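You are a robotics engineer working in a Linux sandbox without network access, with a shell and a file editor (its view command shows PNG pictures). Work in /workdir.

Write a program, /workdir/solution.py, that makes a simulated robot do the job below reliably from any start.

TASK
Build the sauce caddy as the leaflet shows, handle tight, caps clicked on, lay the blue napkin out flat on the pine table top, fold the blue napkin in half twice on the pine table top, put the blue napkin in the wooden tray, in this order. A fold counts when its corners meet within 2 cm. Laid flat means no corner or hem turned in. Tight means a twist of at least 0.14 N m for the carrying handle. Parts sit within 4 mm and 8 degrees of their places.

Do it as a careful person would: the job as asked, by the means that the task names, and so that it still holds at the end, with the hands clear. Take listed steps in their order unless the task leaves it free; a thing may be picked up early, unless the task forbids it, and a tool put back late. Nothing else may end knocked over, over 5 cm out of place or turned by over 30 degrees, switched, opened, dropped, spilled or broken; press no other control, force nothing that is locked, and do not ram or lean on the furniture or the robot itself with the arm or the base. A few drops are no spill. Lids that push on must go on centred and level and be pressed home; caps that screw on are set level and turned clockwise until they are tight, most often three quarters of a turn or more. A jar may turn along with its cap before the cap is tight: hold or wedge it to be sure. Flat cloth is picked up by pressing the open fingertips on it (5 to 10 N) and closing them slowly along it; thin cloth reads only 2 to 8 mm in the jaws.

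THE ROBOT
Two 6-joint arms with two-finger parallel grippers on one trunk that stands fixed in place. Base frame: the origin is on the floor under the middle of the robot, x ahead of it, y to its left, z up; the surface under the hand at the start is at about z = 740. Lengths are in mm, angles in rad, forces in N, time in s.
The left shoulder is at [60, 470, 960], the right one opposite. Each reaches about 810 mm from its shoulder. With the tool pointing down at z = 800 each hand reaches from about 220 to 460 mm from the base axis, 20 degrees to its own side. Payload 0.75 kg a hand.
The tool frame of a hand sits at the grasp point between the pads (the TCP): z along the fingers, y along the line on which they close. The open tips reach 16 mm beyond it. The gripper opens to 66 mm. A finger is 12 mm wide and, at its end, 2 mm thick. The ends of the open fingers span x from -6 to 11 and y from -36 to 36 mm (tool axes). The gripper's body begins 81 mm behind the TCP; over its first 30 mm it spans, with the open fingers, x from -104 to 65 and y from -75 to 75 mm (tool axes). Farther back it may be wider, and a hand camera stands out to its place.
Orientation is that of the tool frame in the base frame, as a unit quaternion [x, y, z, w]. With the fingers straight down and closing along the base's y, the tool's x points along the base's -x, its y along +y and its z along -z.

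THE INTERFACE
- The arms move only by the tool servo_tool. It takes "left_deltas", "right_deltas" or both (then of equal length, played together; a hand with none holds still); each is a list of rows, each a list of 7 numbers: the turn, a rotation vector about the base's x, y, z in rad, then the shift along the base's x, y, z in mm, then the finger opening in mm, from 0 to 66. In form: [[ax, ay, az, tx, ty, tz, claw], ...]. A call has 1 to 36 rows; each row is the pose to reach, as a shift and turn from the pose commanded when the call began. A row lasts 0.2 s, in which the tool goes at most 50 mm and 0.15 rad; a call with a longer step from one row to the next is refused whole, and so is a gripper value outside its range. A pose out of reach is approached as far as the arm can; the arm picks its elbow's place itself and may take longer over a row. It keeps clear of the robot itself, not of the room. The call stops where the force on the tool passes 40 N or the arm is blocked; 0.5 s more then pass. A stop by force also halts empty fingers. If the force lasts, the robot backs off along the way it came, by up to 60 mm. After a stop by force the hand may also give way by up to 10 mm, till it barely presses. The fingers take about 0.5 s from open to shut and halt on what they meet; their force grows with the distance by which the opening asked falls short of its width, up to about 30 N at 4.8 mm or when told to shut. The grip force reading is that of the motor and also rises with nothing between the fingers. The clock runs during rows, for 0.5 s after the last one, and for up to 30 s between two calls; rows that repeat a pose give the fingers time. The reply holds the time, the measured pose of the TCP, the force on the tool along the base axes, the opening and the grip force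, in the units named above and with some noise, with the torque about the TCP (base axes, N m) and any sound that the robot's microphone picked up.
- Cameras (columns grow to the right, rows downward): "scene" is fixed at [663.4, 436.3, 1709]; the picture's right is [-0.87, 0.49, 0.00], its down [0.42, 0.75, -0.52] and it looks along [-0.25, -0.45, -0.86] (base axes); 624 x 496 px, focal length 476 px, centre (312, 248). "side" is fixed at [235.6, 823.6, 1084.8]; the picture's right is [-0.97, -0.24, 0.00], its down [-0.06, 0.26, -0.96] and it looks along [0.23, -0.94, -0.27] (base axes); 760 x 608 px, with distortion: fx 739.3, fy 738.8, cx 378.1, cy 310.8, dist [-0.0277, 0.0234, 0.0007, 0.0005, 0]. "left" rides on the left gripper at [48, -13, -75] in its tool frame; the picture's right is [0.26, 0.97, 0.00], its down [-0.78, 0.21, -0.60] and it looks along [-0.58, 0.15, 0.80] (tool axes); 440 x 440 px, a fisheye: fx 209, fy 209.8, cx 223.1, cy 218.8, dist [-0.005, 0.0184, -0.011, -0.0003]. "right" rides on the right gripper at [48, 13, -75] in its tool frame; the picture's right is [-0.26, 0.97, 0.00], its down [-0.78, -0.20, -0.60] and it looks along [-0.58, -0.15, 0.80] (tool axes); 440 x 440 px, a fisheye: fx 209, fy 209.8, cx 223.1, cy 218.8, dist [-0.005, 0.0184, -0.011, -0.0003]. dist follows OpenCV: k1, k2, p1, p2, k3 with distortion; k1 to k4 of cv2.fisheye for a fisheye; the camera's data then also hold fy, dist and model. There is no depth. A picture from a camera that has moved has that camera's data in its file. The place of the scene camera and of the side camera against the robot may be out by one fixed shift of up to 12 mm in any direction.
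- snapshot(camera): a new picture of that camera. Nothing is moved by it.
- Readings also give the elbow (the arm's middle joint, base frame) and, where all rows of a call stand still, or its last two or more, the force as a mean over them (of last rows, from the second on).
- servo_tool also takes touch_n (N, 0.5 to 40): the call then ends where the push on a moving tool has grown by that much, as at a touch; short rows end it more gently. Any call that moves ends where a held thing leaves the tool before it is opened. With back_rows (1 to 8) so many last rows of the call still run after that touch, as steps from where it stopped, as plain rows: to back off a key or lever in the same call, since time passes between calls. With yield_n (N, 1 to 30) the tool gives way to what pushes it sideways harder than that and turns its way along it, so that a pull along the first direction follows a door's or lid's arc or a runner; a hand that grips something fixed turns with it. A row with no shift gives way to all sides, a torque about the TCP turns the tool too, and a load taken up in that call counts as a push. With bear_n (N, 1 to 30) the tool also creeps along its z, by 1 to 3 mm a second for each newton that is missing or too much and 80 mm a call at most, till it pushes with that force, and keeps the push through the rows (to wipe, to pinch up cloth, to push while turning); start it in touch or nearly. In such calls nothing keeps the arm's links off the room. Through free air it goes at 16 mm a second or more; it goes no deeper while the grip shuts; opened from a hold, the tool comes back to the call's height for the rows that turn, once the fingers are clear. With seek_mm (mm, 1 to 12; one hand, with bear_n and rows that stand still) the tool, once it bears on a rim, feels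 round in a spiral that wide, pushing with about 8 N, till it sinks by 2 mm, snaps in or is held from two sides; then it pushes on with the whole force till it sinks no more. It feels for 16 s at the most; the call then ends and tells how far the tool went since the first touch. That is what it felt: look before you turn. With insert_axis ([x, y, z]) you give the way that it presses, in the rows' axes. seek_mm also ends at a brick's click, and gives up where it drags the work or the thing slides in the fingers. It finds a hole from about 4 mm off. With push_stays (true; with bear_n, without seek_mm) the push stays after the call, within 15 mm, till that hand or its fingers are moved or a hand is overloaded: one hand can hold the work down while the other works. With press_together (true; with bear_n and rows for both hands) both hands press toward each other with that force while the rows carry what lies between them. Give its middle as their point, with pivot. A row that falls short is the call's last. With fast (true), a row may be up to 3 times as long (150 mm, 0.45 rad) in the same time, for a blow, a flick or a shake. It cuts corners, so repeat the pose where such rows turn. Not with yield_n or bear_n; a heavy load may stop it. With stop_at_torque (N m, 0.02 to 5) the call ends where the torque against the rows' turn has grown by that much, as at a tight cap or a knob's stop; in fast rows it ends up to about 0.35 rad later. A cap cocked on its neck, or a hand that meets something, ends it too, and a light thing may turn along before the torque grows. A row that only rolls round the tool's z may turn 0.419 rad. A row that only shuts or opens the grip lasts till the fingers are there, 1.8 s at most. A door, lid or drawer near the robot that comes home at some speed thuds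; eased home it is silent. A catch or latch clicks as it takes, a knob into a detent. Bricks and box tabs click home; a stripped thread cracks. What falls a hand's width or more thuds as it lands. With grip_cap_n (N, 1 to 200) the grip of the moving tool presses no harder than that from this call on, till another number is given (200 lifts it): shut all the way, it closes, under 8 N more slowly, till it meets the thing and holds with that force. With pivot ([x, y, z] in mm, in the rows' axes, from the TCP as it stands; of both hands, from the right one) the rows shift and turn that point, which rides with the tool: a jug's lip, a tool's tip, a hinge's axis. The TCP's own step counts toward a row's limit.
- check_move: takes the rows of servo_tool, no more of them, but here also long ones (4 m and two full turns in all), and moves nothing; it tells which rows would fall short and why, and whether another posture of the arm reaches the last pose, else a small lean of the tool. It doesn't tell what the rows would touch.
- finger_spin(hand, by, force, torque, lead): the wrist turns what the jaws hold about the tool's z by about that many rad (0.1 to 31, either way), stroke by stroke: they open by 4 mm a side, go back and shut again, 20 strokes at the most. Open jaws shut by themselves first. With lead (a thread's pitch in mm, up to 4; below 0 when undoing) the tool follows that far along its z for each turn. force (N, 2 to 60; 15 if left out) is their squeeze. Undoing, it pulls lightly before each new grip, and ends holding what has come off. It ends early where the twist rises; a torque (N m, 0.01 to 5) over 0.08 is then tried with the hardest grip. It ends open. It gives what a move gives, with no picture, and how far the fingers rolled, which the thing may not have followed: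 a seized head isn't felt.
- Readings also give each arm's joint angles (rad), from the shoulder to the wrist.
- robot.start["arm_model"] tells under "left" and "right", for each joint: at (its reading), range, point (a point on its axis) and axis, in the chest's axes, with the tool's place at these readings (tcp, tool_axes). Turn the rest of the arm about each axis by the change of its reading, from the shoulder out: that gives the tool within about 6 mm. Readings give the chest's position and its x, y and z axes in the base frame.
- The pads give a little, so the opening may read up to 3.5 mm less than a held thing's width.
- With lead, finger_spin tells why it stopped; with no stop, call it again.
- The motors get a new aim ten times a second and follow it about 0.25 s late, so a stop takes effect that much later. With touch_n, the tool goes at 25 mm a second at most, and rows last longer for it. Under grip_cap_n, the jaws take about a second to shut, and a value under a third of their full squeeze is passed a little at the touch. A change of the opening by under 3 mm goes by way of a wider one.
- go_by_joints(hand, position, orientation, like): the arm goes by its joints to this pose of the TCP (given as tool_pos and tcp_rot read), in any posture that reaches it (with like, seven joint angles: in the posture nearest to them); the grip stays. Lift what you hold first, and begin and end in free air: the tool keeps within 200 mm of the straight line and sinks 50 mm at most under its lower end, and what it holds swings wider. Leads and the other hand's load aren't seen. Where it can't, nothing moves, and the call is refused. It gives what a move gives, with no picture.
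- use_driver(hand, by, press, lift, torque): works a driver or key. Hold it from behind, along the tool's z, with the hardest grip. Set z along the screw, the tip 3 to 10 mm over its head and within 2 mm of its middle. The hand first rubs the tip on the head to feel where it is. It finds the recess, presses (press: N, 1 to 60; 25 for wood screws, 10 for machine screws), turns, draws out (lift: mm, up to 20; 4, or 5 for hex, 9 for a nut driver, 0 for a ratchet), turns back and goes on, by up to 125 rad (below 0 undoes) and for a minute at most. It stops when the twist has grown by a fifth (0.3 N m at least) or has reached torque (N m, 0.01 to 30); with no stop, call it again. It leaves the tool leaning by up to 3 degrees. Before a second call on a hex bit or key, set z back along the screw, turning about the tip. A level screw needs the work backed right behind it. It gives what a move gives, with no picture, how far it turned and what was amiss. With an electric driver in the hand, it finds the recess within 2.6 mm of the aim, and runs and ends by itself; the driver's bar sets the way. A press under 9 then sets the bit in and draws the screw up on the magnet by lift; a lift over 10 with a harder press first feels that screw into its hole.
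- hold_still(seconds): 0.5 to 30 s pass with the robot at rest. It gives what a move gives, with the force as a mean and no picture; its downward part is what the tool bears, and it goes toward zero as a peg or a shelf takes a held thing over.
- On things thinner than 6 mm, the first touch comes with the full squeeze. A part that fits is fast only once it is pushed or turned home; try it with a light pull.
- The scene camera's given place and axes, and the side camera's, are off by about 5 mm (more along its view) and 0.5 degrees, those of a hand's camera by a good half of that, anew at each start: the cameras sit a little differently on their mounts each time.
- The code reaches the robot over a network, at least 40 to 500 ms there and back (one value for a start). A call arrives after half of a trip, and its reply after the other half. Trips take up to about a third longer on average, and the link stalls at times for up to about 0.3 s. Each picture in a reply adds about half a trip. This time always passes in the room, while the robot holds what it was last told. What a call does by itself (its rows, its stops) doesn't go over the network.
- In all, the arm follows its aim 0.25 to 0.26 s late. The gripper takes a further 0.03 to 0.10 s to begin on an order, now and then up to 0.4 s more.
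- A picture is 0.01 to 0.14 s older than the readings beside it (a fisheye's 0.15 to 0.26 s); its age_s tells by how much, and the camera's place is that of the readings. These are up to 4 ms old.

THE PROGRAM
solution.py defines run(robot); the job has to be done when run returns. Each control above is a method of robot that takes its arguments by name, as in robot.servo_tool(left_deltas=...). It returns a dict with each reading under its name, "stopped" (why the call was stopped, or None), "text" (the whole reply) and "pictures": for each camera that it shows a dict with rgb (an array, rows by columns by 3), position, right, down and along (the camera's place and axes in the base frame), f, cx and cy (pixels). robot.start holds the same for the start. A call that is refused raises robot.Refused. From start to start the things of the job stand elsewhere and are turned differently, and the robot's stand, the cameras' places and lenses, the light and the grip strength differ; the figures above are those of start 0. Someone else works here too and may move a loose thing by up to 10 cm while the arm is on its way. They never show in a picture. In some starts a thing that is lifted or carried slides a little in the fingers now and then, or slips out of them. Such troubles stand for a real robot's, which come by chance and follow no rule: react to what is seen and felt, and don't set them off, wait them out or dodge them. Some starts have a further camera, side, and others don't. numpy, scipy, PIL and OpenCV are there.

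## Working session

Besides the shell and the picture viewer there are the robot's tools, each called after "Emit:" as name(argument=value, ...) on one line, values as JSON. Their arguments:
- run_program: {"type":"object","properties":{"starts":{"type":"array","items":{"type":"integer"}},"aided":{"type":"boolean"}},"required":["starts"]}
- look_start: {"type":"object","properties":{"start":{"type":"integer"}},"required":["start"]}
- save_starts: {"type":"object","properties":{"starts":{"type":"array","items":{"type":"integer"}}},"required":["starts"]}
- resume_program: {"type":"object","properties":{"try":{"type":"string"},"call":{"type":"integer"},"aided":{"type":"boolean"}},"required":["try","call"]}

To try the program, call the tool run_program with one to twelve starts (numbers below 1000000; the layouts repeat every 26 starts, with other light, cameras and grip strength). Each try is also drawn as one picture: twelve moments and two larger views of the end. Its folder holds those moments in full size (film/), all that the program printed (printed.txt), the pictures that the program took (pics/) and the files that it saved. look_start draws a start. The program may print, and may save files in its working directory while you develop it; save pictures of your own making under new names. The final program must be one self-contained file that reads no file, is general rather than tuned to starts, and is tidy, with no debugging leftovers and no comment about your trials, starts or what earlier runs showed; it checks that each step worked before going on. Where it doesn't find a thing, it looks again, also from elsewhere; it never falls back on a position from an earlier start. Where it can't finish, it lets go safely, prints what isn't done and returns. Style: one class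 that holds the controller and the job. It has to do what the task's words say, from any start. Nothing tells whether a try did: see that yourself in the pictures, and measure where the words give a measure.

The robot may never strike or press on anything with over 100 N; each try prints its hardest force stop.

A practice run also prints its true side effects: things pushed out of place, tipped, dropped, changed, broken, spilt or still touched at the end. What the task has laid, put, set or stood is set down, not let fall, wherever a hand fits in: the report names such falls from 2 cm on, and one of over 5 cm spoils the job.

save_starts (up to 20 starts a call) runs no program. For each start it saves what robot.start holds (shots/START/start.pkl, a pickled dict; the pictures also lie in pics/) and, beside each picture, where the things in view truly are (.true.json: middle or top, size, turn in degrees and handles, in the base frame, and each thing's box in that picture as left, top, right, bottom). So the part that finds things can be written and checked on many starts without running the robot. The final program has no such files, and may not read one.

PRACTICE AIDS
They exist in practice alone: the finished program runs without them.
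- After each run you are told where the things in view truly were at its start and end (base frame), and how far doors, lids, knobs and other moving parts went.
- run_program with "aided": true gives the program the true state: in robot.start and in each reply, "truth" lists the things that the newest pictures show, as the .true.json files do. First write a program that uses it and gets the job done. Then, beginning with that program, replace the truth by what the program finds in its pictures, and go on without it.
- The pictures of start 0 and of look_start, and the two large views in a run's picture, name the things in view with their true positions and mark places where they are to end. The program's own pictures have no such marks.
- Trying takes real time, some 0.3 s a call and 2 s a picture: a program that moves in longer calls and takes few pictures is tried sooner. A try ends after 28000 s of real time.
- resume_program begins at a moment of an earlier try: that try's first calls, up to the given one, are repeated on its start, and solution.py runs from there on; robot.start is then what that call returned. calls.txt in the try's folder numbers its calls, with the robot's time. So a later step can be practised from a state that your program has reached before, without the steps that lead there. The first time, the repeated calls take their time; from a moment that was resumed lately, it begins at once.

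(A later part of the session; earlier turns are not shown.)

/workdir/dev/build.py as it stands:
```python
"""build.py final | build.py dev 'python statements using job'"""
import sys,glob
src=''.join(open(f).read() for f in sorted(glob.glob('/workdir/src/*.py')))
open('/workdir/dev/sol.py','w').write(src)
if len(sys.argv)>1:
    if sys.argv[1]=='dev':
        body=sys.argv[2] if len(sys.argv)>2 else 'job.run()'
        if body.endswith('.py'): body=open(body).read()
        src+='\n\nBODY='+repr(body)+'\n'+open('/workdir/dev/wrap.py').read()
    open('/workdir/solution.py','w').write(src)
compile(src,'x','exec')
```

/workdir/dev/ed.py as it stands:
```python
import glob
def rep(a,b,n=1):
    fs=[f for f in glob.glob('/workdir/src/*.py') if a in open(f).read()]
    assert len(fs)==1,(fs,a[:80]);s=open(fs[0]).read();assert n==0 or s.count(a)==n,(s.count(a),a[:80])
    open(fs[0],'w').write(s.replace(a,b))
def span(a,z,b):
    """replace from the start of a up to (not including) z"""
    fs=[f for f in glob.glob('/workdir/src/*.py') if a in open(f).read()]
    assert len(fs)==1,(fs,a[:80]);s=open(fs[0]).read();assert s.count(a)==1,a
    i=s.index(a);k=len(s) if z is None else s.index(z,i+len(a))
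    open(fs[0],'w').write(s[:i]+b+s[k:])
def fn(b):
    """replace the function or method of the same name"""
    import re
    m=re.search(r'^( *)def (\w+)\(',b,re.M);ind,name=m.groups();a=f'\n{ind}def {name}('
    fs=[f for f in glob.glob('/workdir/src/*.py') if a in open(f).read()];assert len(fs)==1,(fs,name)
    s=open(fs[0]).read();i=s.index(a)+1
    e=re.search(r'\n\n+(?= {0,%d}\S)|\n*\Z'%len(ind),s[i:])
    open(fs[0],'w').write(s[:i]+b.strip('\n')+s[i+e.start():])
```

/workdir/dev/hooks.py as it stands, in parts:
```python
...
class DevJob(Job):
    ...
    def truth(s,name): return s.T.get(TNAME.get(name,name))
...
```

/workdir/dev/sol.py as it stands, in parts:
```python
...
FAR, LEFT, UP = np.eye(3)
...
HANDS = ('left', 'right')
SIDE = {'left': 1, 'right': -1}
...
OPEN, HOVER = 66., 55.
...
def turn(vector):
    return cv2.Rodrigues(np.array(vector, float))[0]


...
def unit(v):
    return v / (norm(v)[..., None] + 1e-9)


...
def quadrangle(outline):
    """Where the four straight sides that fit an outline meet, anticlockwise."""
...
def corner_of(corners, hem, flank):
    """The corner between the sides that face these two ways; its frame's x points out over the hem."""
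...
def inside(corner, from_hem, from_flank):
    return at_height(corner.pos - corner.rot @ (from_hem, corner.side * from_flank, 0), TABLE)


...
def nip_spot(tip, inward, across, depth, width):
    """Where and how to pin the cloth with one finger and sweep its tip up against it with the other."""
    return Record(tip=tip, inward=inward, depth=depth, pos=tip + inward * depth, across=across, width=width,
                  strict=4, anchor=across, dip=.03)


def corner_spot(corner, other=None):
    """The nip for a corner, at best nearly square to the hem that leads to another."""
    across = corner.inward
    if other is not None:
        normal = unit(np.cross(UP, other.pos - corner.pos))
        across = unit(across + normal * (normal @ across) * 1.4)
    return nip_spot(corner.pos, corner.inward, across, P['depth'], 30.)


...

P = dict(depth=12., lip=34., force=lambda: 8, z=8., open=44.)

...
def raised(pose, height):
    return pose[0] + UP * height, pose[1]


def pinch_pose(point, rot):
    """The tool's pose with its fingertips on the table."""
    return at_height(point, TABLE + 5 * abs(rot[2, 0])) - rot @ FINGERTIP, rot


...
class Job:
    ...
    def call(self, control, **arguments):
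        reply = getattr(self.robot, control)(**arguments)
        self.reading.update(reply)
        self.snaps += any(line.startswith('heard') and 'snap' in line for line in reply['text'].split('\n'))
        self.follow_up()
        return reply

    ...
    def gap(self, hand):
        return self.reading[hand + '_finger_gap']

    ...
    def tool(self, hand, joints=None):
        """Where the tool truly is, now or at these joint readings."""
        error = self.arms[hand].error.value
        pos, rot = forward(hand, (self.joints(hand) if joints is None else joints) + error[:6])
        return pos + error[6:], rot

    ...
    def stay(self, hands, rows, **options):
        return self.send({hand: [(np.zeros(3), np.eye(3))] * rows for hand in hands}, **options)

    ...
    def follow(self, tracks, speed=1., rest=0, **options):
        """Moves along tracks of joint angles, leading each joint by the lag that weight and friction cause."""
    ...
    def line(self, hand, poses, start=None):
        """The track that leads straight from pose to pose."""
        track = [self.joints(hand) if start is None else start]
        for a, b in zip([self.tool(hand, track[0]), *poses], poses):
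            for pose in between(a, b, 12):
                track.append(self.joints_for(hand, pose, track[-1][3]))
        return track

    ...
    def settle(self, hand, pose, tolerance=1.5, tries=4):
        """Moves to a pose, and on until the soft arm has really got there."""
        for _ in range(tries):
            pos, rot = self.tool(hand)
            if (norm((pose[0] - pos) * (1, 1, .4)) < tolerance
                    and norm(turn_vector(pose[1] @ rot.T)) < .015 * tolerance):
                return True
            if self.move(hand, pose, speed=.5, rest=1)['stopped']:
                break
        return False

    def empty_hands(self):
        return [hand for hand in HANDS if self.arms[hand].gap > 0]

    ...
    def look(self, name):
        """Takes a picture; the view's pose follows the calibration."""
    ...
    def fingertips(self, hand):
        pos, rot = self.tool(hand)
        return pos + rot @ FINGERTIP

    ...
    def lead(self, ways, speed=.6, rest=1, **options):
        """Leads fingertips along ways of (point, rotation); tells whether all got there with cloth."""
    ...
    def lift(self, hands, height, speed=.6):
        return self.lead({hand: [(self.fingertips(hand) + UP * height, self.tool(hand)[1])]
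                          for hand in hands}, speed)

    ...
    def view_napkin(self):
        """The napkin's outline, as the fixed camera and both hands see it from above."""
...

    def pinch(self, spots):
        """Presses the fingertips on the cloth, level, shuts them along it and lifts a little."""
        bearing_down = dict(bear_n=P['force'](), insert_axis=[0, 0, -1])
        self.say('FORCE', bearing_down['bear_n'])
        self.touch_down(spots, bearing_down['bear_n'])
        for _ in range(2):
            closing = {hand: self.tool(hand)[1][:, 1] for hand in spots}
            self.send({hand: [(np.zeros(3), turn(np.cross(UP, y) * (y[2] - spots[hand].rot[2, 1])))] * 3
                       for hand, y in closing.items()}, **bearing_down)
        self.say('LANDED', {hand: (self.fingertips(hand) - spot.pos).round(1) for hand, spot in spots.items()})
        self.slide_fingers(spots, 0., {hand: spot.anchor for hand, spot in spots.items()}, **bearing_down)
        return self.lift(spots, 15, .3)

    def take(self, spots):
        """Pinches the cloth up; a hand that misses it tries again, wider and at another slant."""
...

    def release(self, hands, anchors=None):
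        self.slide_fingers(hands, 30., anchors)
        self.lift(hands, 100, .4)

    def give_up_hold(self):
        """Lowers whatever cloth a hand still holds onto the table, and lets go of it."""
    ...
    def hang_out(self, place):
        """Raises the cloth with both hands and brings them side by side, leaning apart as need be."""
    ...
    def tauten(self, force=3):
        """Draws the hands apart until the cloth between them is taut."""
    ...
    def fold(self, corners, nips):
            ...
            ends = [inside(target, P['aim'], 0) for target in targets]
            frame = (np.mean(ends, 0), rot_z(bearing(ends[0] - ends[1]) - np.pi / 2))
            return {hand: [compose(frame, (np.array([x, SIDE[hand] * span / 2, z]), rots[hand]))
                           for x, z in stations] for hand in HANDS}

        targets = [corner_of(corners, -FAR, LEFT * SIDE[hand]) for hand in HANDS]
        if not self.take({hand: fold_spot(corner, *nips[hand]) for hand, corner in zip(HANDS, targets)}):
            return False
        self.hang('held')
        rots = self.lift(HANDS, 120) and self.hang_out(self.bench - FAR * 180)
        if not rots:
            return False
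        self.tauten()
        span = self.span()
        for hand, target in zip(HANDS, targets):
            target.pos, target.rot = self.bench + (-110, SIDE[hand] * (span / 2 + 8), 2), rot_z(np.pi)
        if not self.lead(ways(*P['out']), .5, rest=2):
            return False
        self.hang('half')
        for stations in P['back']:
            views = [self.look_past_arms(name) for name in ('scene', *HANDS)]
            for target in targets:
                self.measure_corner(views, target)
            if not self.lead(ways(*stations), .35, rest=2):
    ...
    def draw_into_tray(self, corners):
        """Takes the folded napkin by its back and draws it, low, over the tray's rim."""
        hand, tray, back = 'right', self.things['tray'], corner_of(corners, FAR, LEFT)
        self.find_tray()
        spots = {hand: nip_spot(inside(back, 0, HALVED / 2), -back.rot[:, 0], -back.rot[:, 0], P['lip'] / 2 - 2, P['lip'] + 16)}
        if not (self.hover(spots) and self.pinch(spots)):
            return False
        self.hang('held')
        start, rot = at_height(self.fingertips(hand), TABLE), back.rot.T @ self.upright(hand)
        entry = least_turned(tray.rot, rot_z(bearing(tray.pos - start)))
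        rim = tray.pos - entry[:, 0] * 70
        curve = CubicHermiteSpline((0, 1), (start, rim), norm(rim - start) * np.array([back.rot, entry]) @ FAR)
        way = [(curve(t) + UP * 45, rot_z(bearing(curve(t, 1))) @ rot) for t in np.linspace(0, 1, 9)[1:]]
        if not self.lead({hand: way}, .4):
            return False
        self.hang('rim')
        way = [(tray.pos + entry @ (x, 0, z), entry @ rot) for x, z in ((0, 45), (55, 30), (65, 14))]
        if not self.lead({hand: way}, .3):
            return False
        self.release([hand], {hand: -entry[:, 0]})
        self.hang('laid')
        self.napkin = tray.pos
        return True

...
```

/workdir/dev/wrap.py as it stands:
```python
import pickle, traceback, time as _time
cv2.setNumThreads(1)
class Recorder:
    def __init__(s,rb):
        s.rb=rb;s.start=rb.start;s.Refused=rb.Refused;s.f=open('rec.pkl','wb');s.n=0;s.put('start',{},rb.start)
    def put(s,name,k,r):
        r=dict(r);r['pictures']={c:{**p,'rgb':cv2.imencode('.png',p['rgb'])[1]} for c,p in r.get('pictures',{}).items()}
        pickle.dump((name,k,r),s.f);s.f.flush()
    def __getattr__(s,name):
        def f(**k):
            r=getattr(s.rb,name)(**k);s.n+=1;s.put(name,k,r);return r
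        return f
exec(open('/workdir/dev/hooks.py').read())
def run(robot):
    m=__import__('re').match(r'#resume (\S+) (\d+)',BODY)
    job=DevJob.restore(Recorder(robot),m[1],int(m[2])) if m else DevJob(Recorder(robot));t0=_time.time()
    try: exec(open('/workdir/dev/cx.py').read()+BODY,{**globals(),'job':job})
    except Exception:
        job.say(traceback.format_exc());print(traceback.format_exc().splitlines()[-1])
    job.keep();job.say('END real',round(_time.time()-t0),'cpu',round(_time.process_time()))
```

View /workdir/v/a.png

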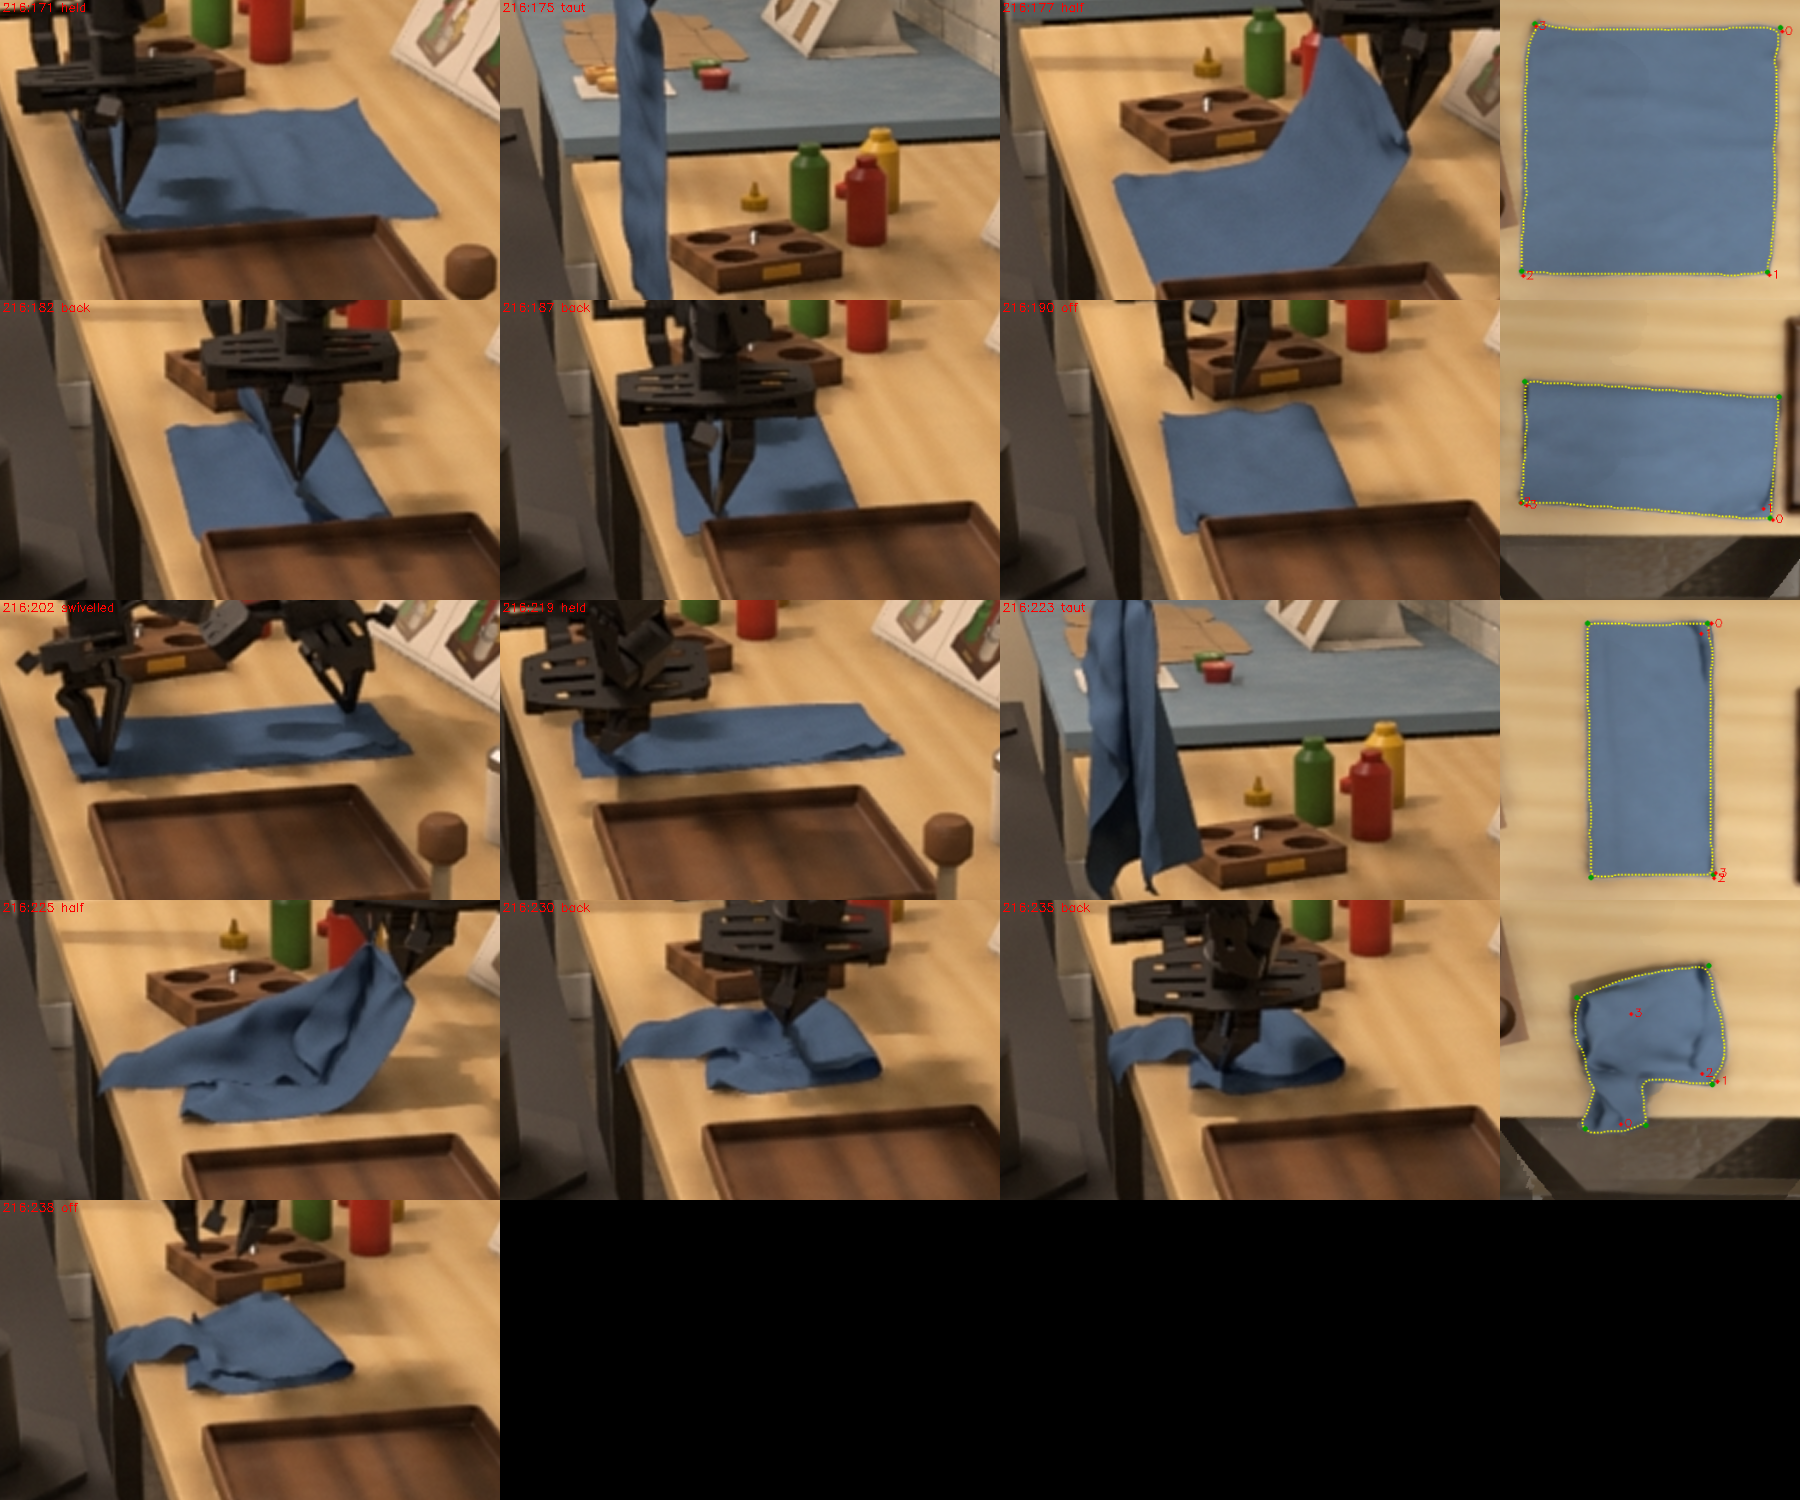

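```bash
cd /workdir/dev; cat > e.py <<'E'
from ed import *
fn('''
def fold_spot(corner, outer, inner, from_flank, dip, anchor):
    """The nip for a corner, square to the hem, with the fingers this far in from it."""
    across = -corner.rot[:, 0]
    spot = nip_spot(corner.pos, unit(across - corner.side * corner.rot[:, 1]), across, 0., float(inner - outer))
    spot.pos, spot.strict, spot.dip, spot.anchor = inside(corner, (inner + outer) / 2, from_flank), 7, dip, across * anchor
    return spot
''')
rep('''        self.hang('held')
        rots = self.lift(HANDS, 120) and self.hang_out(self.bench - FAR * 180)''','''        self.lift(HANDS, 25, .3)
        self.look('right')
        self.hang('held')
        rots = self.lift(HANDS, 100) and self.hang_out(self.bench - FAR * 150)''')
rep("self.bench + (-110, SIDE[hand] * (span / 2 + 8), 2)","self.bench + (-100, SIDE[hand] * (span / 2 + 8), 2)")
E
python3 e.py; cat > t.py <<'E'
#resume 064_start216 207
P.update(aim=30,out=[(-40,265),(120,130),(165,110)],back=[[(110,80),(50,40)],[(20,20),(0,11)]])
P.update(n2=dict(left=(3,42,16,0,0),right=(3,42,20,0,0)))
c=quadrangle(job.view_napkin())
for step in (job.fold_along,):
    job.say('STEP',step.__name__);r=step(c);job.give_up_hold();c=quadrangle(job.view_napkin())
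E
python3 build.py dev t.py
```

```text
(no output)
```

Emit:
resume_program(try="064_start216", call=207, aided=true)

```text
start 216: the program ran to its end; ended at 470 s after 49 calls; force stops 0; side effects: none; picture: runs/065_start216/film.png
truly, at the start (base frame, mm): sauce caddy middle [387.0, 189.0, 760.0], turned 14.0 degrees; red squeeze bottle middle [521.0, 262.0, 787.0], turned -5.0 degrees; yellow squeeze bottle middle [565.0, 385.0, 787.0], turned -21.0 degrees; green squeeze bottle middle [473.0, 333.0, 787.0], turned -176.0 degrees; salt shaker middle [587.0, -340.0, 778.0], turned 22.0 degrees; carrying handle middle [523.0, -261.0, 811.0], turned -173.0 degrees; red nozzle cap middle [544.0, 456.0, 756.0], turned 23.0 degrees; yellow nozzle cap middle [427.0, 426.0, 756.0], turned -20.0 degrees; green nozzle cap middle [573.0, -16.0, 756.0], turned -116.0 degrees; blue napkin middle [447.0, -52.0, 761.0], its own corners [[450.0, -18.0, 741.0], [419.0, -131.0, 742.0], [411.0, -1.0, 741.0], [507.0, 41.0, 740.0]], 19% lying open; pine table top top [590.0, 0.0, 740.0], turned 90.0 degrees; tray top [377.0, -354.0, 745.0], turned -91.0 degrees; wooden tray middle [377.0, -354.0, 751.0], turned -91.0 degrees
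truly, at the end (base frame, mm): sauce caddy middle [387.0, 193.0, 760.0], turned 13.0 degrees; red squeeze bottle middle [521.0, 262.0, 787.0], turned -5.0 degrees; yellow squeeze bottle middle [565.0, 385.0, 787.0], turned -21.0 degrees; green squeeze bottle middle [473.0, 333.0, 787.0], turned -176.0 degrees; salt shaker middle [587.0, -340.0, 778.0], turned 22.0 degrees; carrying handle middle [429.0, -625.0, 811.0], turned 141.0 degrees; yellow nozzle cap middle [427.0, 426.0, 756.0], turned -20.0 degrees; green nozzle cap middle [554.0, -627.0, 756.0], turned -99.0 degrees; blue napkin middle [375.0, -36.0, 749.0], its own corners [[285.0, -104.0, 748.0], [347.0, -125.0, 753.0], [358.0, -122.0, 744.0], [425.0, -14.0, 754.0]], 27% lying open; pine table top top [590.0, 0.0, 740.0], turned 90.0 degrees; tray top [377.0, -354.0, 745.0], turned -91.0 degrees; wooden tray middle [377.0, -354.0, 751.0], turned -91.0 degrees; leaflet middle [765.0, 45.0, 873.0], turned -82.0 degrees
```

```bash
cd /workdir/dev; MM=430 ./ff 65
```

```text
211 t392 NAP view [[572, -137, 741], [560, -125, 742], [274, -140, 745], [280, -142, 741]] open 52 755.0 [('10', 17), ('32', 7)]
214 t398 AIM left [-1.9  1.3  0. ] -2.3 dip 0.0 39.0 0.0
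215 t398 AIM right [-1.  -2.8  0. ] -2.7 dip -0.0 39.0 0.0
220 t407 LANDED {'left': array([ 2.1, -2.7,  3.8]), 'right': array([3.5, 3.2, 4. ])}
222 t417   < servo_tool {} STOP ['stopped in row 4 (left hand): the held thing left the tool']
222 t417 = pinch False gaps 0.1 2.2
224 t419 AIM left [-1.9 -7.   0. ] 3.5 dip 0.02 46.0 0.0
228 t426 LANDED {'left': array([ 2.8, -4.9,  4.4])}
233 t435 HANG held [[548, -135, 741], [533, -124, 742], [300, -137, 771], [259, -128, 741]] [('10', 19), ('32', 52)] tips [298. -18. 774.] [ 302. -120.  774.] span 101.8 Fy -3.6 2.1 g 2.7 2.2
237 t444 HANG taut [[256, -43, 799], [271, -101, 832], [268, -130, 1074], [252, -39, 993]] [('10', 68)] tips [ 267.   -2. 1079.] [ 266. -112. 1075.] span 110.0 Fy -7.7 3.0 g 2.7 2.2
239 t450 HANG half [[287, -60, 747], [333, -114, 753], [513, -132, 845], [471, -43, 771]] [] tips [516.  -6. 848.] [ 515. -115.  848.] span 109.0 Fy 3.1 -1.7 g 2.7 2.2
242 t450   measure corner [288.2  44.8 742. ] d [-31.8  43.8   0. ] axis [-0.  0.] share 0.26 
242 t450   measure corner [ 327.8 -122.7  742. ] d [ 7.8  2.3 -0. ] axis [ 0. -0.] share 0.57 
244 t456 HANG back [[291, -73, 747], [350, -115, 753], [401, -98, 779], [454, -10, 752]] [('21', 60)] tips [377.  27. 781.] [400. -81. 782.] span 110.0 Fy -2.4 3.8 g 2.4 2.2
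247 t456   measure corner [292.1   9.6 742. ] d [  4.  -35.2   0. ] axis [-0.  0.] share 0.49 
247 t456   measure corner [ 339.7 -117.1  742. ] d [12.   5.6 -0. ] axis [ 0. -0.] share 0.29 
249 t460 HANG back [[286, -104, 750], [347, -124, 753], [369, -123, 749], [420, -16, 757]] [('10', 64), ('21', 22)] tips [331.  -2. 753.] [ 366. -106.  751.] span 110.0 Fy 0.0 2.4 g 3.0 2.2
252 t466 HANG off [[285, -104, 748], [347, -125, 753], [358, -122, 744], [425, -14, 754]] [('10', 66), ('21', 15)] tips [326.   0. 848.] [ 366. -107.  850.] span 114.2 Fy 0.4 0.7 g 29.8 30.0
256 t469 NAP view [[285, -104, 748], [347, -125, 753], [358, -122, 744], [425, -14, 754]] open 27 773.0 [('10', 66), ('21', 15)]
```

View /workdir/v/a.png

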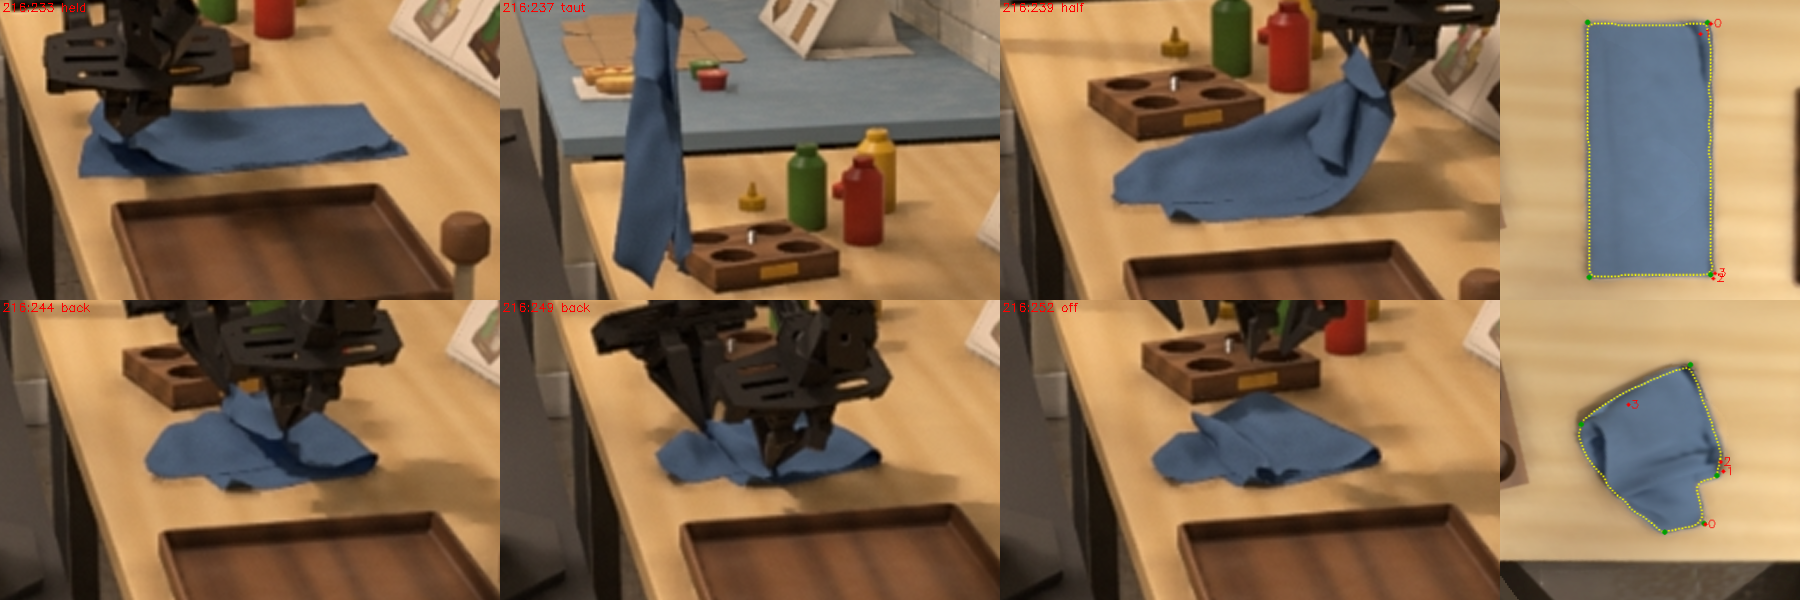

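```bash
cd /workdir/dev; cat > e.py <<'E'
from ed import *
rep('''def corner_spot(''','''def dip_of(spot, rot):
    """By what angle the tool's outer finger is lower than its inner one."""
    return rot[2, 1] * np.sign(rot[:, 1] @ spot.across)


def dipped(spot, rot, dip):
    """The tool's rotation, rolled so that its outer finger is lower than its inner one by this angle."""
    closing = rot[:, 1] * np.sign(rot[:, 1] @ spot.across)
    return turn(np.cross(closing, UP) * (dip - closing[2])) @ rot


def corner_spot(''')
rep('''    def pinch(self, spots):''','''    def feel_level(self, spots):
        """Touches down with each finger in turn, and finds the slant at which both will bear alike."""
        level = dict.fromkeys(spots, 0.)
        for dip in (.09, -.09):
            self.follow({hand: self.line(hand, [raised(pinch_pose(spot.pos, dipped(spot, spot.rot, dip)), 12)])
                         for hand, spot in spots.items()}, .5, rest=1)
            self.stay(spots, 8, bear_n=5, insert_axis=[0, 0, -1])
            for hand, spot in spots.items():
                height = self.fingertips(hand)[2] - 5 * abs(self.tool(hand)[1][2, 0])
                level[hand] += dip_of(spot, self.tool(hand)[1]) / 2 - np.sign(dip) * height / (spot.width + 2)
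                self.say('TOUCH', hand, round(dip_of(spot, self.tool(hand)[1]), 3), round(height, 2), self.reading[hand + '_ft_force'], round(self.tool(hand)[1][2, 0], 2))
        self.say('LEVEL', level)
        for hand, spot in spots.items():
            spot.rot = dipped(spot, spot.rot, np.clip(level[hand], -.08, .08) + spot.dip)

    def pinch(self, spots):''')
rep('''                return False
            self.pinch(spots)''','''                return False
            if P.get('level'):
                self.feel_level(spots)
            self.pinch(spots)''')
rep("""{hand: (self.fingertips(hand) - spot.pos).round(1) for hand, spot in spots.items()})""","""{hand: [*(self.fingertips(hand) - spot.pos).round(1).tolist(), round(float(dip_of(spot, self.tool(hand)[1])), 3)] for hand, spot in spots.items()})""")
E
python3 e.py; cat > t.py <<'E'
#resume 064_start216 207
P.update(level=True)
for n in [(3,42,16,0,0),(-6,32,16,0,0),(3,42,16,.02,0)]:
    c=quadrangle(job.view_napkin())
    S={h:fold_spot(corner_of(c,-FAR,LEFT*SIDE[h]),*n) for h in HANDS}
    if job.take(S):
        job.lift(HANDS,25,.3);job.look('right');job.hang('held')
        if abs(job.truth('blue napkin')['own_corners'][3][2]-741)>12:break
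        job.lead({h:[(job.fingertips(h)+(10,0,-25),job.tool(h)[1])] for h in HANDS},.3);job.release(HANDS)
    job.give_up_hold()
job.lift(HANDS, 100);job.hang_out(job.bench - FAR * 150);job.tauten()
E
python3 build.py dev t.py; sed -i 's/HANG\\|NAP/TOUCH\\|LEVEL\\|HANG\\|NAP/' ff
```

```text
(no output)
```

Emit:
resume_program(try="064_start216", call=207, aided=true)

```text
start 216: the program ran to its end; ended at 540 s after 85 calls; force stops 0; side effects: sc napkin is still touched; picture: runs/066_start216/film.png
truly, at the start (base frame, mm): sauce caddy middle [387.0, 189.0, 760.0], turned 14.0 degrees; red squeeze bottle middle [521.0, 262.0, 787.0], turned -5.0 degrees; yellow squeeze bottle middle [565.0, 385.0, 787.0], turned -21.0 degrees; green squeeze bottle middle [473.0, 333.0, 787.0], turned -176.0 degrees; salt shaker middle [587.0, -340.0, 778.0], turned 22.0 degrees; carrying handle middle [523.0, -261.0, 811.0], turned -173.0 degrees; red nozzle cap middle [544.0, 456.0, 756.0], turned 23.0 degrees; yellow nozzle cap middle [427.0, 426.0, 756.0], turned -20.0 degrees; green nozzle cap middle [573.0, -16.0, 756.0], turned -116.0 degrees; blue napkin middle [447.0, -52.0, 761.0], its own corners [[450.0, -18.0, 741.0], [419.0, -131.0, 742.0], [411.0, -1.0, 741.0], [507.0, 41.0, 740.0]], 19% lying open; pine table top top [590.0, 0.0, 740.0], turned 90.0 degrees; tray top [377.0, -354.0, 745.0], turned -91.0 degrees; wooden tray middle [377.0, -354.0, 751.0], turned -91.0 degrees
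truly, at the end (base frame, mm): sauce caddy middle [387.0, 193.0, 760.0], turned 13.0 degrees; red squeeze bottle middle [521.0, 262.0, 787.0], turned -5.0 degrees; yellow squeeze bottle middle [565.0, 385.0, 787.0], turned -21.0 degrees; green squeeze bottle middle [473.0, 333.0, 787.0], turned -176.0 degrees; salt shaker middle [587.0, -340.0, 778.0], turned 22.0 degrees; carrying handle middle [429.0, -625.0, 811.0], turned 141.0 degrees; red nozzle cap middle [544.0, 456.0, 756.0], turned 23.0 degrees; yellow nozzle cap middle [427.0, 426.0, 756.0], turned -20.0 degrees; green nozzle cap middle [554.0, -627.0, 756.0], turned -99.0 degrees; blue napkin middle [278.0, -49.0, 961.0], its own corners [[252.0, -130.0, 821.0], [285.0, -64.0, 816.0], [269.0, -125.0, 1086.0], [258.0, -130.0, 1064.0]], 8% lying open; pine table top top [590.0, 0.0, 740.0], turned 90.0 degrees; tray top [377.0, -354.0, 745.0], turned -91.0 degrees; wooden tray middle [377.0, -354.0, 751.0], turned -91.0 degrees
```

```bash
cd /workdir/dev; MM=430 ./ff 66
```

```text
211 t392 NAP view [[572, -137, 741], [560, -125, 742], [274, -140, 745], [280, -142, 741]] open 52 755.0 [('10', 17), ('32', 7)]
214 t398 AIM left [-2.2  1.6  0. ] -2.7 dip 0.0 39.0 0.0
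215 t398 AIM right [-0.6 -2.8  0. ] -2.4 dip -0.0 39.0 0.0
217 t403 TOUCH left 0.087 743.19 [-0.5, 2.1, 8.0] -0.48
217 t403 TOUCH right 0.075 741.63 [-0.7, -0.7, 9.4] -0.64
219 t407 TOUCH left -0.085 742.99 [-1.1, 1.8, 6.3] -0.48
219 t407 TOUCH right -0.072 742.16 [-1.2, -2.0, 8.7] -0.65
219 t407 LEVEL {'left': np.float64(-0.003643766290871042), 'right': np.float64(0.014792075205377841)}
228 t420 LANDED {'left': [3.5, -9.2, 3.8, 0.002], 'right': [0.2, -0.8, 3.8, 0.012]}
229 t424   < servo_tool {'bear_n': 8} STOP ['stopped in row 9 (left hand): the held thing left the tool']
234 t430 HANG held [[551, -127, 741], [536, -116, 742], [304, -131, 781], [264, -125, 741]] [('10', 19), ('32', 57)] tips [299. -20. 763.] [ 305. -118.  785.] span 100.5 Fy -5.7 4.1 g 1.4 1.8
241 t447 NAP view [[551, -127, 741], [537, -116, 742], [297, -135, 741], [264, -129, 741]] open 48 765.0 [('10', 18), ('32', 34)]
244 t453 AIM left [-1.3 -3.8  0. ] 2.0 dip 0.0 38.0 0.0
245 t453 AIM right [-1.5  5.3  0. ] 2.4 dip -0.0 38.0 0.0
247 t458 TOUCH left 0.088 741.39 [-2.6, 6.8, 12.4] -0.48
247 t458 TOUCH right 0.083 740.06 [-0.6, -0.4, 4.1] -0.64
249 t462 TOUCH left -0.085 743.12 [-1.5, 3.2, 6.6] -0.48
249 t462 TOUCH right -0.06 744.75 [-1.3, -1.7, 1.3] -0.66
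249 t462 LEVEL {'left': np.float64(0.044946882757230355), 'right': np.float64(0.1285718528597677)}
256 t473 LANDED {'left': [3.1, -5.6, 4.1, 0.048], 'right': [3.6, 5.8, 4.8, 0.079]}
261 t486 HANG held [[548, -125, 741], [533, -115, 742], [278, -138, 758], [262, -132, 741]] [('10', 18), ('32', 24)] tips [279. -22. 766.] [ 278. -110.  772.] span 88.9 Fy -6.0 6.2 g 2.2 1.4
268 t497 NAP view [[548, -125, 741], [533, -115, 742], [290, -137, 741], [257, -134, 741]] open 48 759.0 [('10', 18), ('32', 33)]
271 t503 AIM left [1.  0.2 0. ] 0.5 dip 0.02 39.0 0.0
272 t503 AIM right [-0.6  4.4  0. ] 2.4 dip 0.02 39.0 0.0
274 t508 TOUCH left 0.086 742.39 [-0.7, 2.3, 8.5] -0.48
274 t508 TOUCH right 0.086 741.17 [-1.2, -2.1, 9.6] -0.65
276 t512 TOUCH left -0.085 742.94 [-1.9, 3.9, 6.7] -0.47
276 t512 TOUCH right -0.059 742.44 [-0.6, -2.6, 3.9] -0.65
276 t512 LEVEL {'left': np.float64(0.014027158477624369), 'right': np.float64(0.04488480026545716)}
283 t523 LANDED {'left': [1.8, -6.5, 4.2, 0.033], 'right': [7.0, 6.6, 4.5, 0.068]}
288 t530 HANG held [[527, -142, 741], [512, -130, 742], [280, -134, 779], [272, -137, 754]] [('10', 19), ('32', 26)] tips [284. -18. 763.] [ 282. -118.  768.] span 100.0 Fy -4.4 3.3 g 2.1 2.2
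292 t539 HANG taut [[252, -130, 821], [285, -64, 816], [269, -125, 1086], [258, -130, 1064]] [('32', 25)] tips [ 270.   -9. 1078.] [ 266. -110. 1074.] span 101.3 Fy -7.5 2.1 g 2.1 2.2
```

View /workdir/v/a.png

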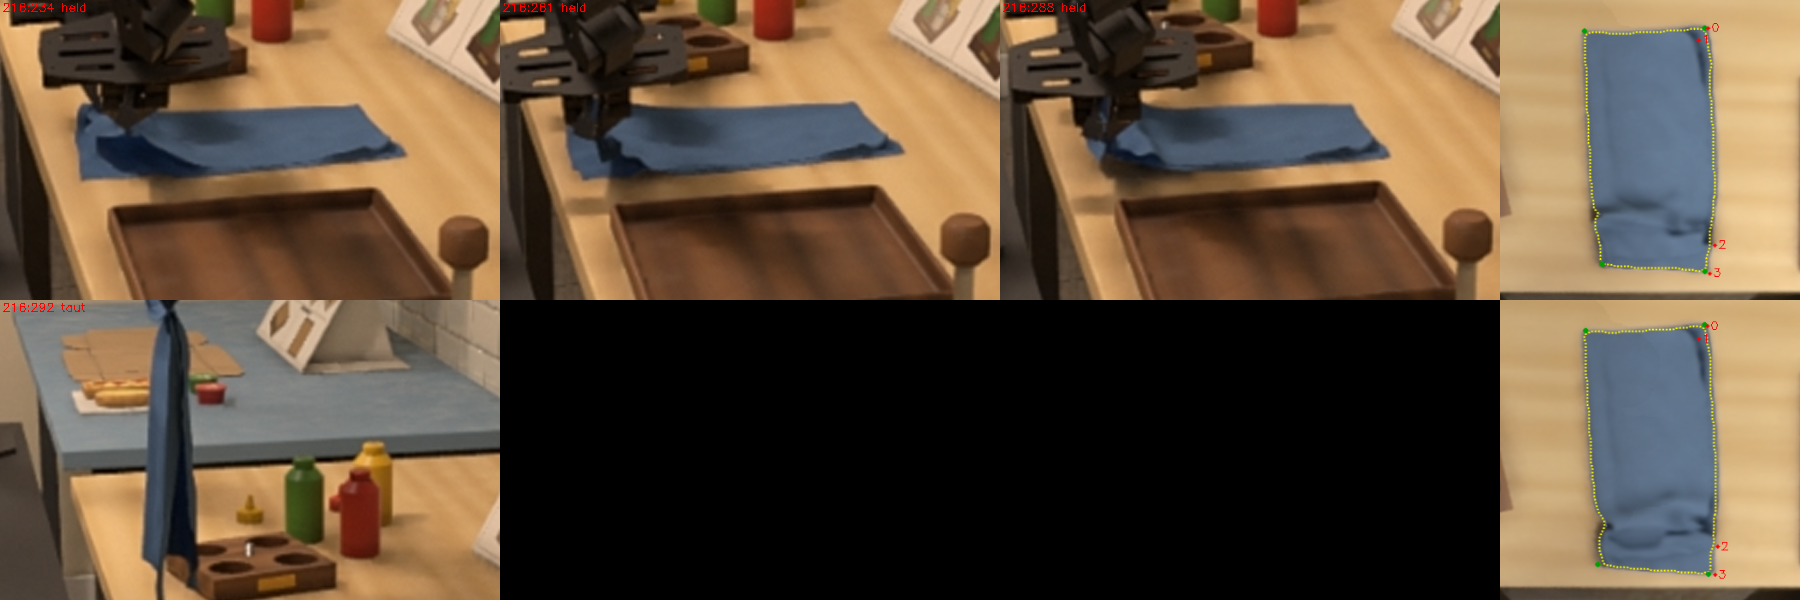

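```bash
cd /workdir/dev; cat > e.py <<'E'
from ed import *
fn('''
    def slide_fingers(self, hands, gap, drifts=None, **options):
        """Opens or shuts the fingers slowly; for each mm that they shut, a hand turns and shifts by its drift."""
        for _ in range(4):
            count = int(max(abs(gap - self.gap(hand)) for hand in hands) / 4) + 2
            rows = {}
            for hand in hands:
                gaps = np.clip([*np.linspace(self.gap(hand), gap, count), gap, gap], 0, OPEN)
                moves = np.outer(gaps[0] - gaps[1:], drifts[hand] if drifts else np.zeros(6))
                rows[hand + '_deltas'] = np.c_[moves, gaps[:-1]].tolist()
                self.arms[hand].gap = gap
            reply = self.call('servo_tool', **rows, **options)
            if not reply['stopped'] and all(abs(self.gap(hand) - gap) < 10 for hand in hands):
                break
''')
rep("""        self.slide_fingers(spots, 0., {hand: spot.anchor for hand, spot in spots.items()}, **bearing_down)
""","""        self.slide_fingers(spots, 0., {hand: np.r_[np.cross(spot.across, UP) * P['roll'], spot.anchor / 2]
                                       for hand, spot in spots.items()}, **bearing_down)
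        self.say('SHUT', {hand: [*(self.fingertips(hand) - spot.pos).round(1).tolist(), round(float(dip_of(spot, self.tool(hand)[1])), 3)] for hand, spot in spots.items()})
""")
rep("self.release([hand], {hand: -entry[:, 0]})","self.release([hand], {hand: np.r_[0, 0, 0, -entry[:, 0] / 2]})")
rep("def release(self, hands, anchors=None):\n        self.slide_fingers(hands, 30., anchors)","def release(self, hands, drifts=None):\n        self.slide_fingers(hands, 30., drifts)")
rep("open=44.)","open=44., roll=.006)")
E
python3 e.py; cat > t.py <<'E'
#resume 064_start216 207
P.update(aim=26,out=[(-40,265),(120,130),(165,110)],back=[[(110,80),(50,40)],[(20,20),(0,11)]])
P.update(n2=dict(left=(-6,32,18,.03,1),right=(-6,32,18,.03,1)))
c=np.array([[574.,-134,742],[574,7,742],[277,3,742],[278,-141,742]])
for step in (job.fold_along,):
    job.say('STEP',step.__name__);r=step(c);job.give_up_hold();c=quadrangle(job.view_napkin())
E
python3 build.py dev t.py; sed -i 's/TOUCH/SHUT/' ff
```

```text
(no output)
```

Emit:
resume_program(try="064_start216", call=207, aided=true)

```text
start 216: the program ran to its end; ended at 452 s after 38 calls; force stops 0; side effects: none; picture: runs/067_start216/film.png
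truly, at the start (base frame, mm): sauce caddy middle [387.0, 189.0, 760.0], turned 14.0 degrees; red squeeze bottle middle [521.0, 262.0, 787.0], turned -5.0 degrees; yellow squeeze bottle middle [565.0, 385.0, 787.0], turned -21.0 degrees; green squeeze bottle middle [473.0, 333.0, 787.0], turned -176.0 degrees; salt shaker middle [587.0, -340.0, 778.0], turned 22.0 degrees; carrying handle middle [523.0, -261.0, 811.0], turned -173.0 degrees; red nozzle cap middle [544.0, 456.0, 756.0], turned 23.0 degrees; yellow nozzle cap middle [427.0, 426.0, 756.0], turned -20.0 degrees; green nozzle cap middle [573.0, -16.0, 756.0], turned -116.0 degrees; blue napkin middle [447.0, -52.0, 761.0], its own corners [[450.0, -18.0, 741.0], [419.0, -131.0, 742.0], [411.0, -1.0, 741.0], [507.0, 41.0, 740.0]], 19% lying open; pine table top top [590.0, 0.0, 740.0], turned 90.0 degrees; tray top [377.0, -354.0, 745.0], turned -91.0 degrees; wooden tray middle [377.0, -354.0, 751.0], turned -91.0 degrees
truly, at the end (base frame, mm): sauce caddy middle [387.0, 193.0, 760.0], turned 13.0 degrees; red squeeze bottle middle [521.0, 262.0, 787.0], turned -5.0 degrees; yellow squeeze bottle middle [565.0, 385.0, 787.0], turned -21.0 degrees; green squeeze bottle middle [473.0, 333.0, 787.0], turned -176.0 degrees; salt shaker middle [587.0, -340.0, 778.0], turned 22.0 degrees; carrying handle middle [429.0, -625.0, 811.0], turned 141.0 degrees; red nozzle cap middle [544.0, 456.0, 756.0], turned 23.0 degrees; yellow nozzle cap middle [427.0, 426.0, 756.0], turned -20.0 degrees; green nozzle cap middle [554.0, -627.0, 756.0], turned -99.0 degrees; blue napkin middle [372.0, -32.0, 745.0], its own corners [[280.0, -84.0, 741.0], [321.0, -95.0, 740.0], [307.0, -99.0, 741.0], [312.0, -97.0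, 741.0]], 27% lying open; pine table top top [590.0, 0.0, 740.0], turned 90.0 degrees; tray top [377.0, -354.0, 745.0], turned -91.0 degrees; wooden tray middle [377.0, -354.0, 751.0], turned -91.0 degrees; leaflet middle [765.0, 45.0, 873.0], turned -82.0 degrees
```

```bash
cd /workdir/dev; MM=430 ./ff 67
```

```text
210 t397 AIM left [-0.1  2.7  0. ] -2.0 dip 0.03 38.0 0.0
211 t397 AIM right [-1.3  0.9  0. ] -0.3 dip 0.03 38.0 0.0
217 t407 LANDED {'left': [-0.0, -1.4, 4.3, 0.033], 'right': [1.7, 2.6, 1.0, 0.027]}
218 t410 SHUT {'left': [18.0, -3.6, 4.7, 0.249], 'right': [24.5, 0.6, 0.9, 0.257]}
222 t414 HANG held [[566, -133, 741], [553, -121, 742], [311, -142, 783], [305, -139, 783]] [('10', 18), ('32', 7)] tips [307. -14. 777.] [ 313. -121.  781.] span 107.6 Fy -3.3 1.4 g 3.0 1.8
226 t423 HANG taut [[259, -108, 795], [276, -126, 826], [271, -136, 1073], [266, -135, 1074]] [('10', 40), ('32', 5)] tips [ 270.   -7. 1069.] [ 269. -116. 1076.] span 108.9 Fy -6.2 5.4 g 3.0 1.8
228 t429 HANG half [[290, -76, 741], [327, -94, 748], [511, -133, 840], [507, -133, 841]] [('10', 42), ('32', 4)] tips [512.  -5. 857.] [ 512. -114.  846.] span 109.0 Fy 2.4 -0.1 g 3.0 1.8
231 t429   measure corner [300.3  53.9 742. ] d [-19.7  53.5   0. ] axis [-0.  0.] share 0.26 
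231 t429   measure corner [ 292.6 -102.8  742. ] d [-27.4  21.7   0. ] axis [-0. -0.] share 0.37 
233 t434 HANG back [[292, -78, 741], [330, -95, 747], [368, -101, 779], [363, -100, 780]] [('10', 42), ('21', 50), ('31', 47), ('32', 5)] tips [375.  28. 782.] [370. -82. 783.] span 109.9 Fy -4.8 4.3 g 3.0 1.8
236 t434   measure corner [319.2  40.8 742. ] d [ 18.9 -13.1   0. ] axis [0. 0.] share 0.37 
236 t434   measure corner [293.6 -91.6 742. ] d [ 1.  11.1  0. ] axis [-0. -0.] share 0.34 
238 t438 HANG back [[279, -82, 741], [321, -93, 740], [318, -99, 746], [315, -99, 746]] [('10', 43), ('20', 43), ('21', 9), ('30', 40), ('31', 10), ('32', 3)] tips [344.  28. 753.] [323. -81. 749.] span 110.7 F
241 t445 HANG off [[280, -84, 741], [321, -95, 740], [307, -99, 741], [312, -97, 741]] [('10', 42), ('20', 31), ('21', 15), ('30', 35), ('31', 9), ('32', 5)] tips [343.  32. 847.] [322. -82. 848.] span 115.8 Fy
245 t451 NAP view [[280, -84, 741], [321, -95, 740], [307, -99, 741], [312, -97, 741]] open 27 764.0 [('10', 42), ('20', 31), ('21', 15), ('30', 35), ('31', 9), ('32', 5)]
```

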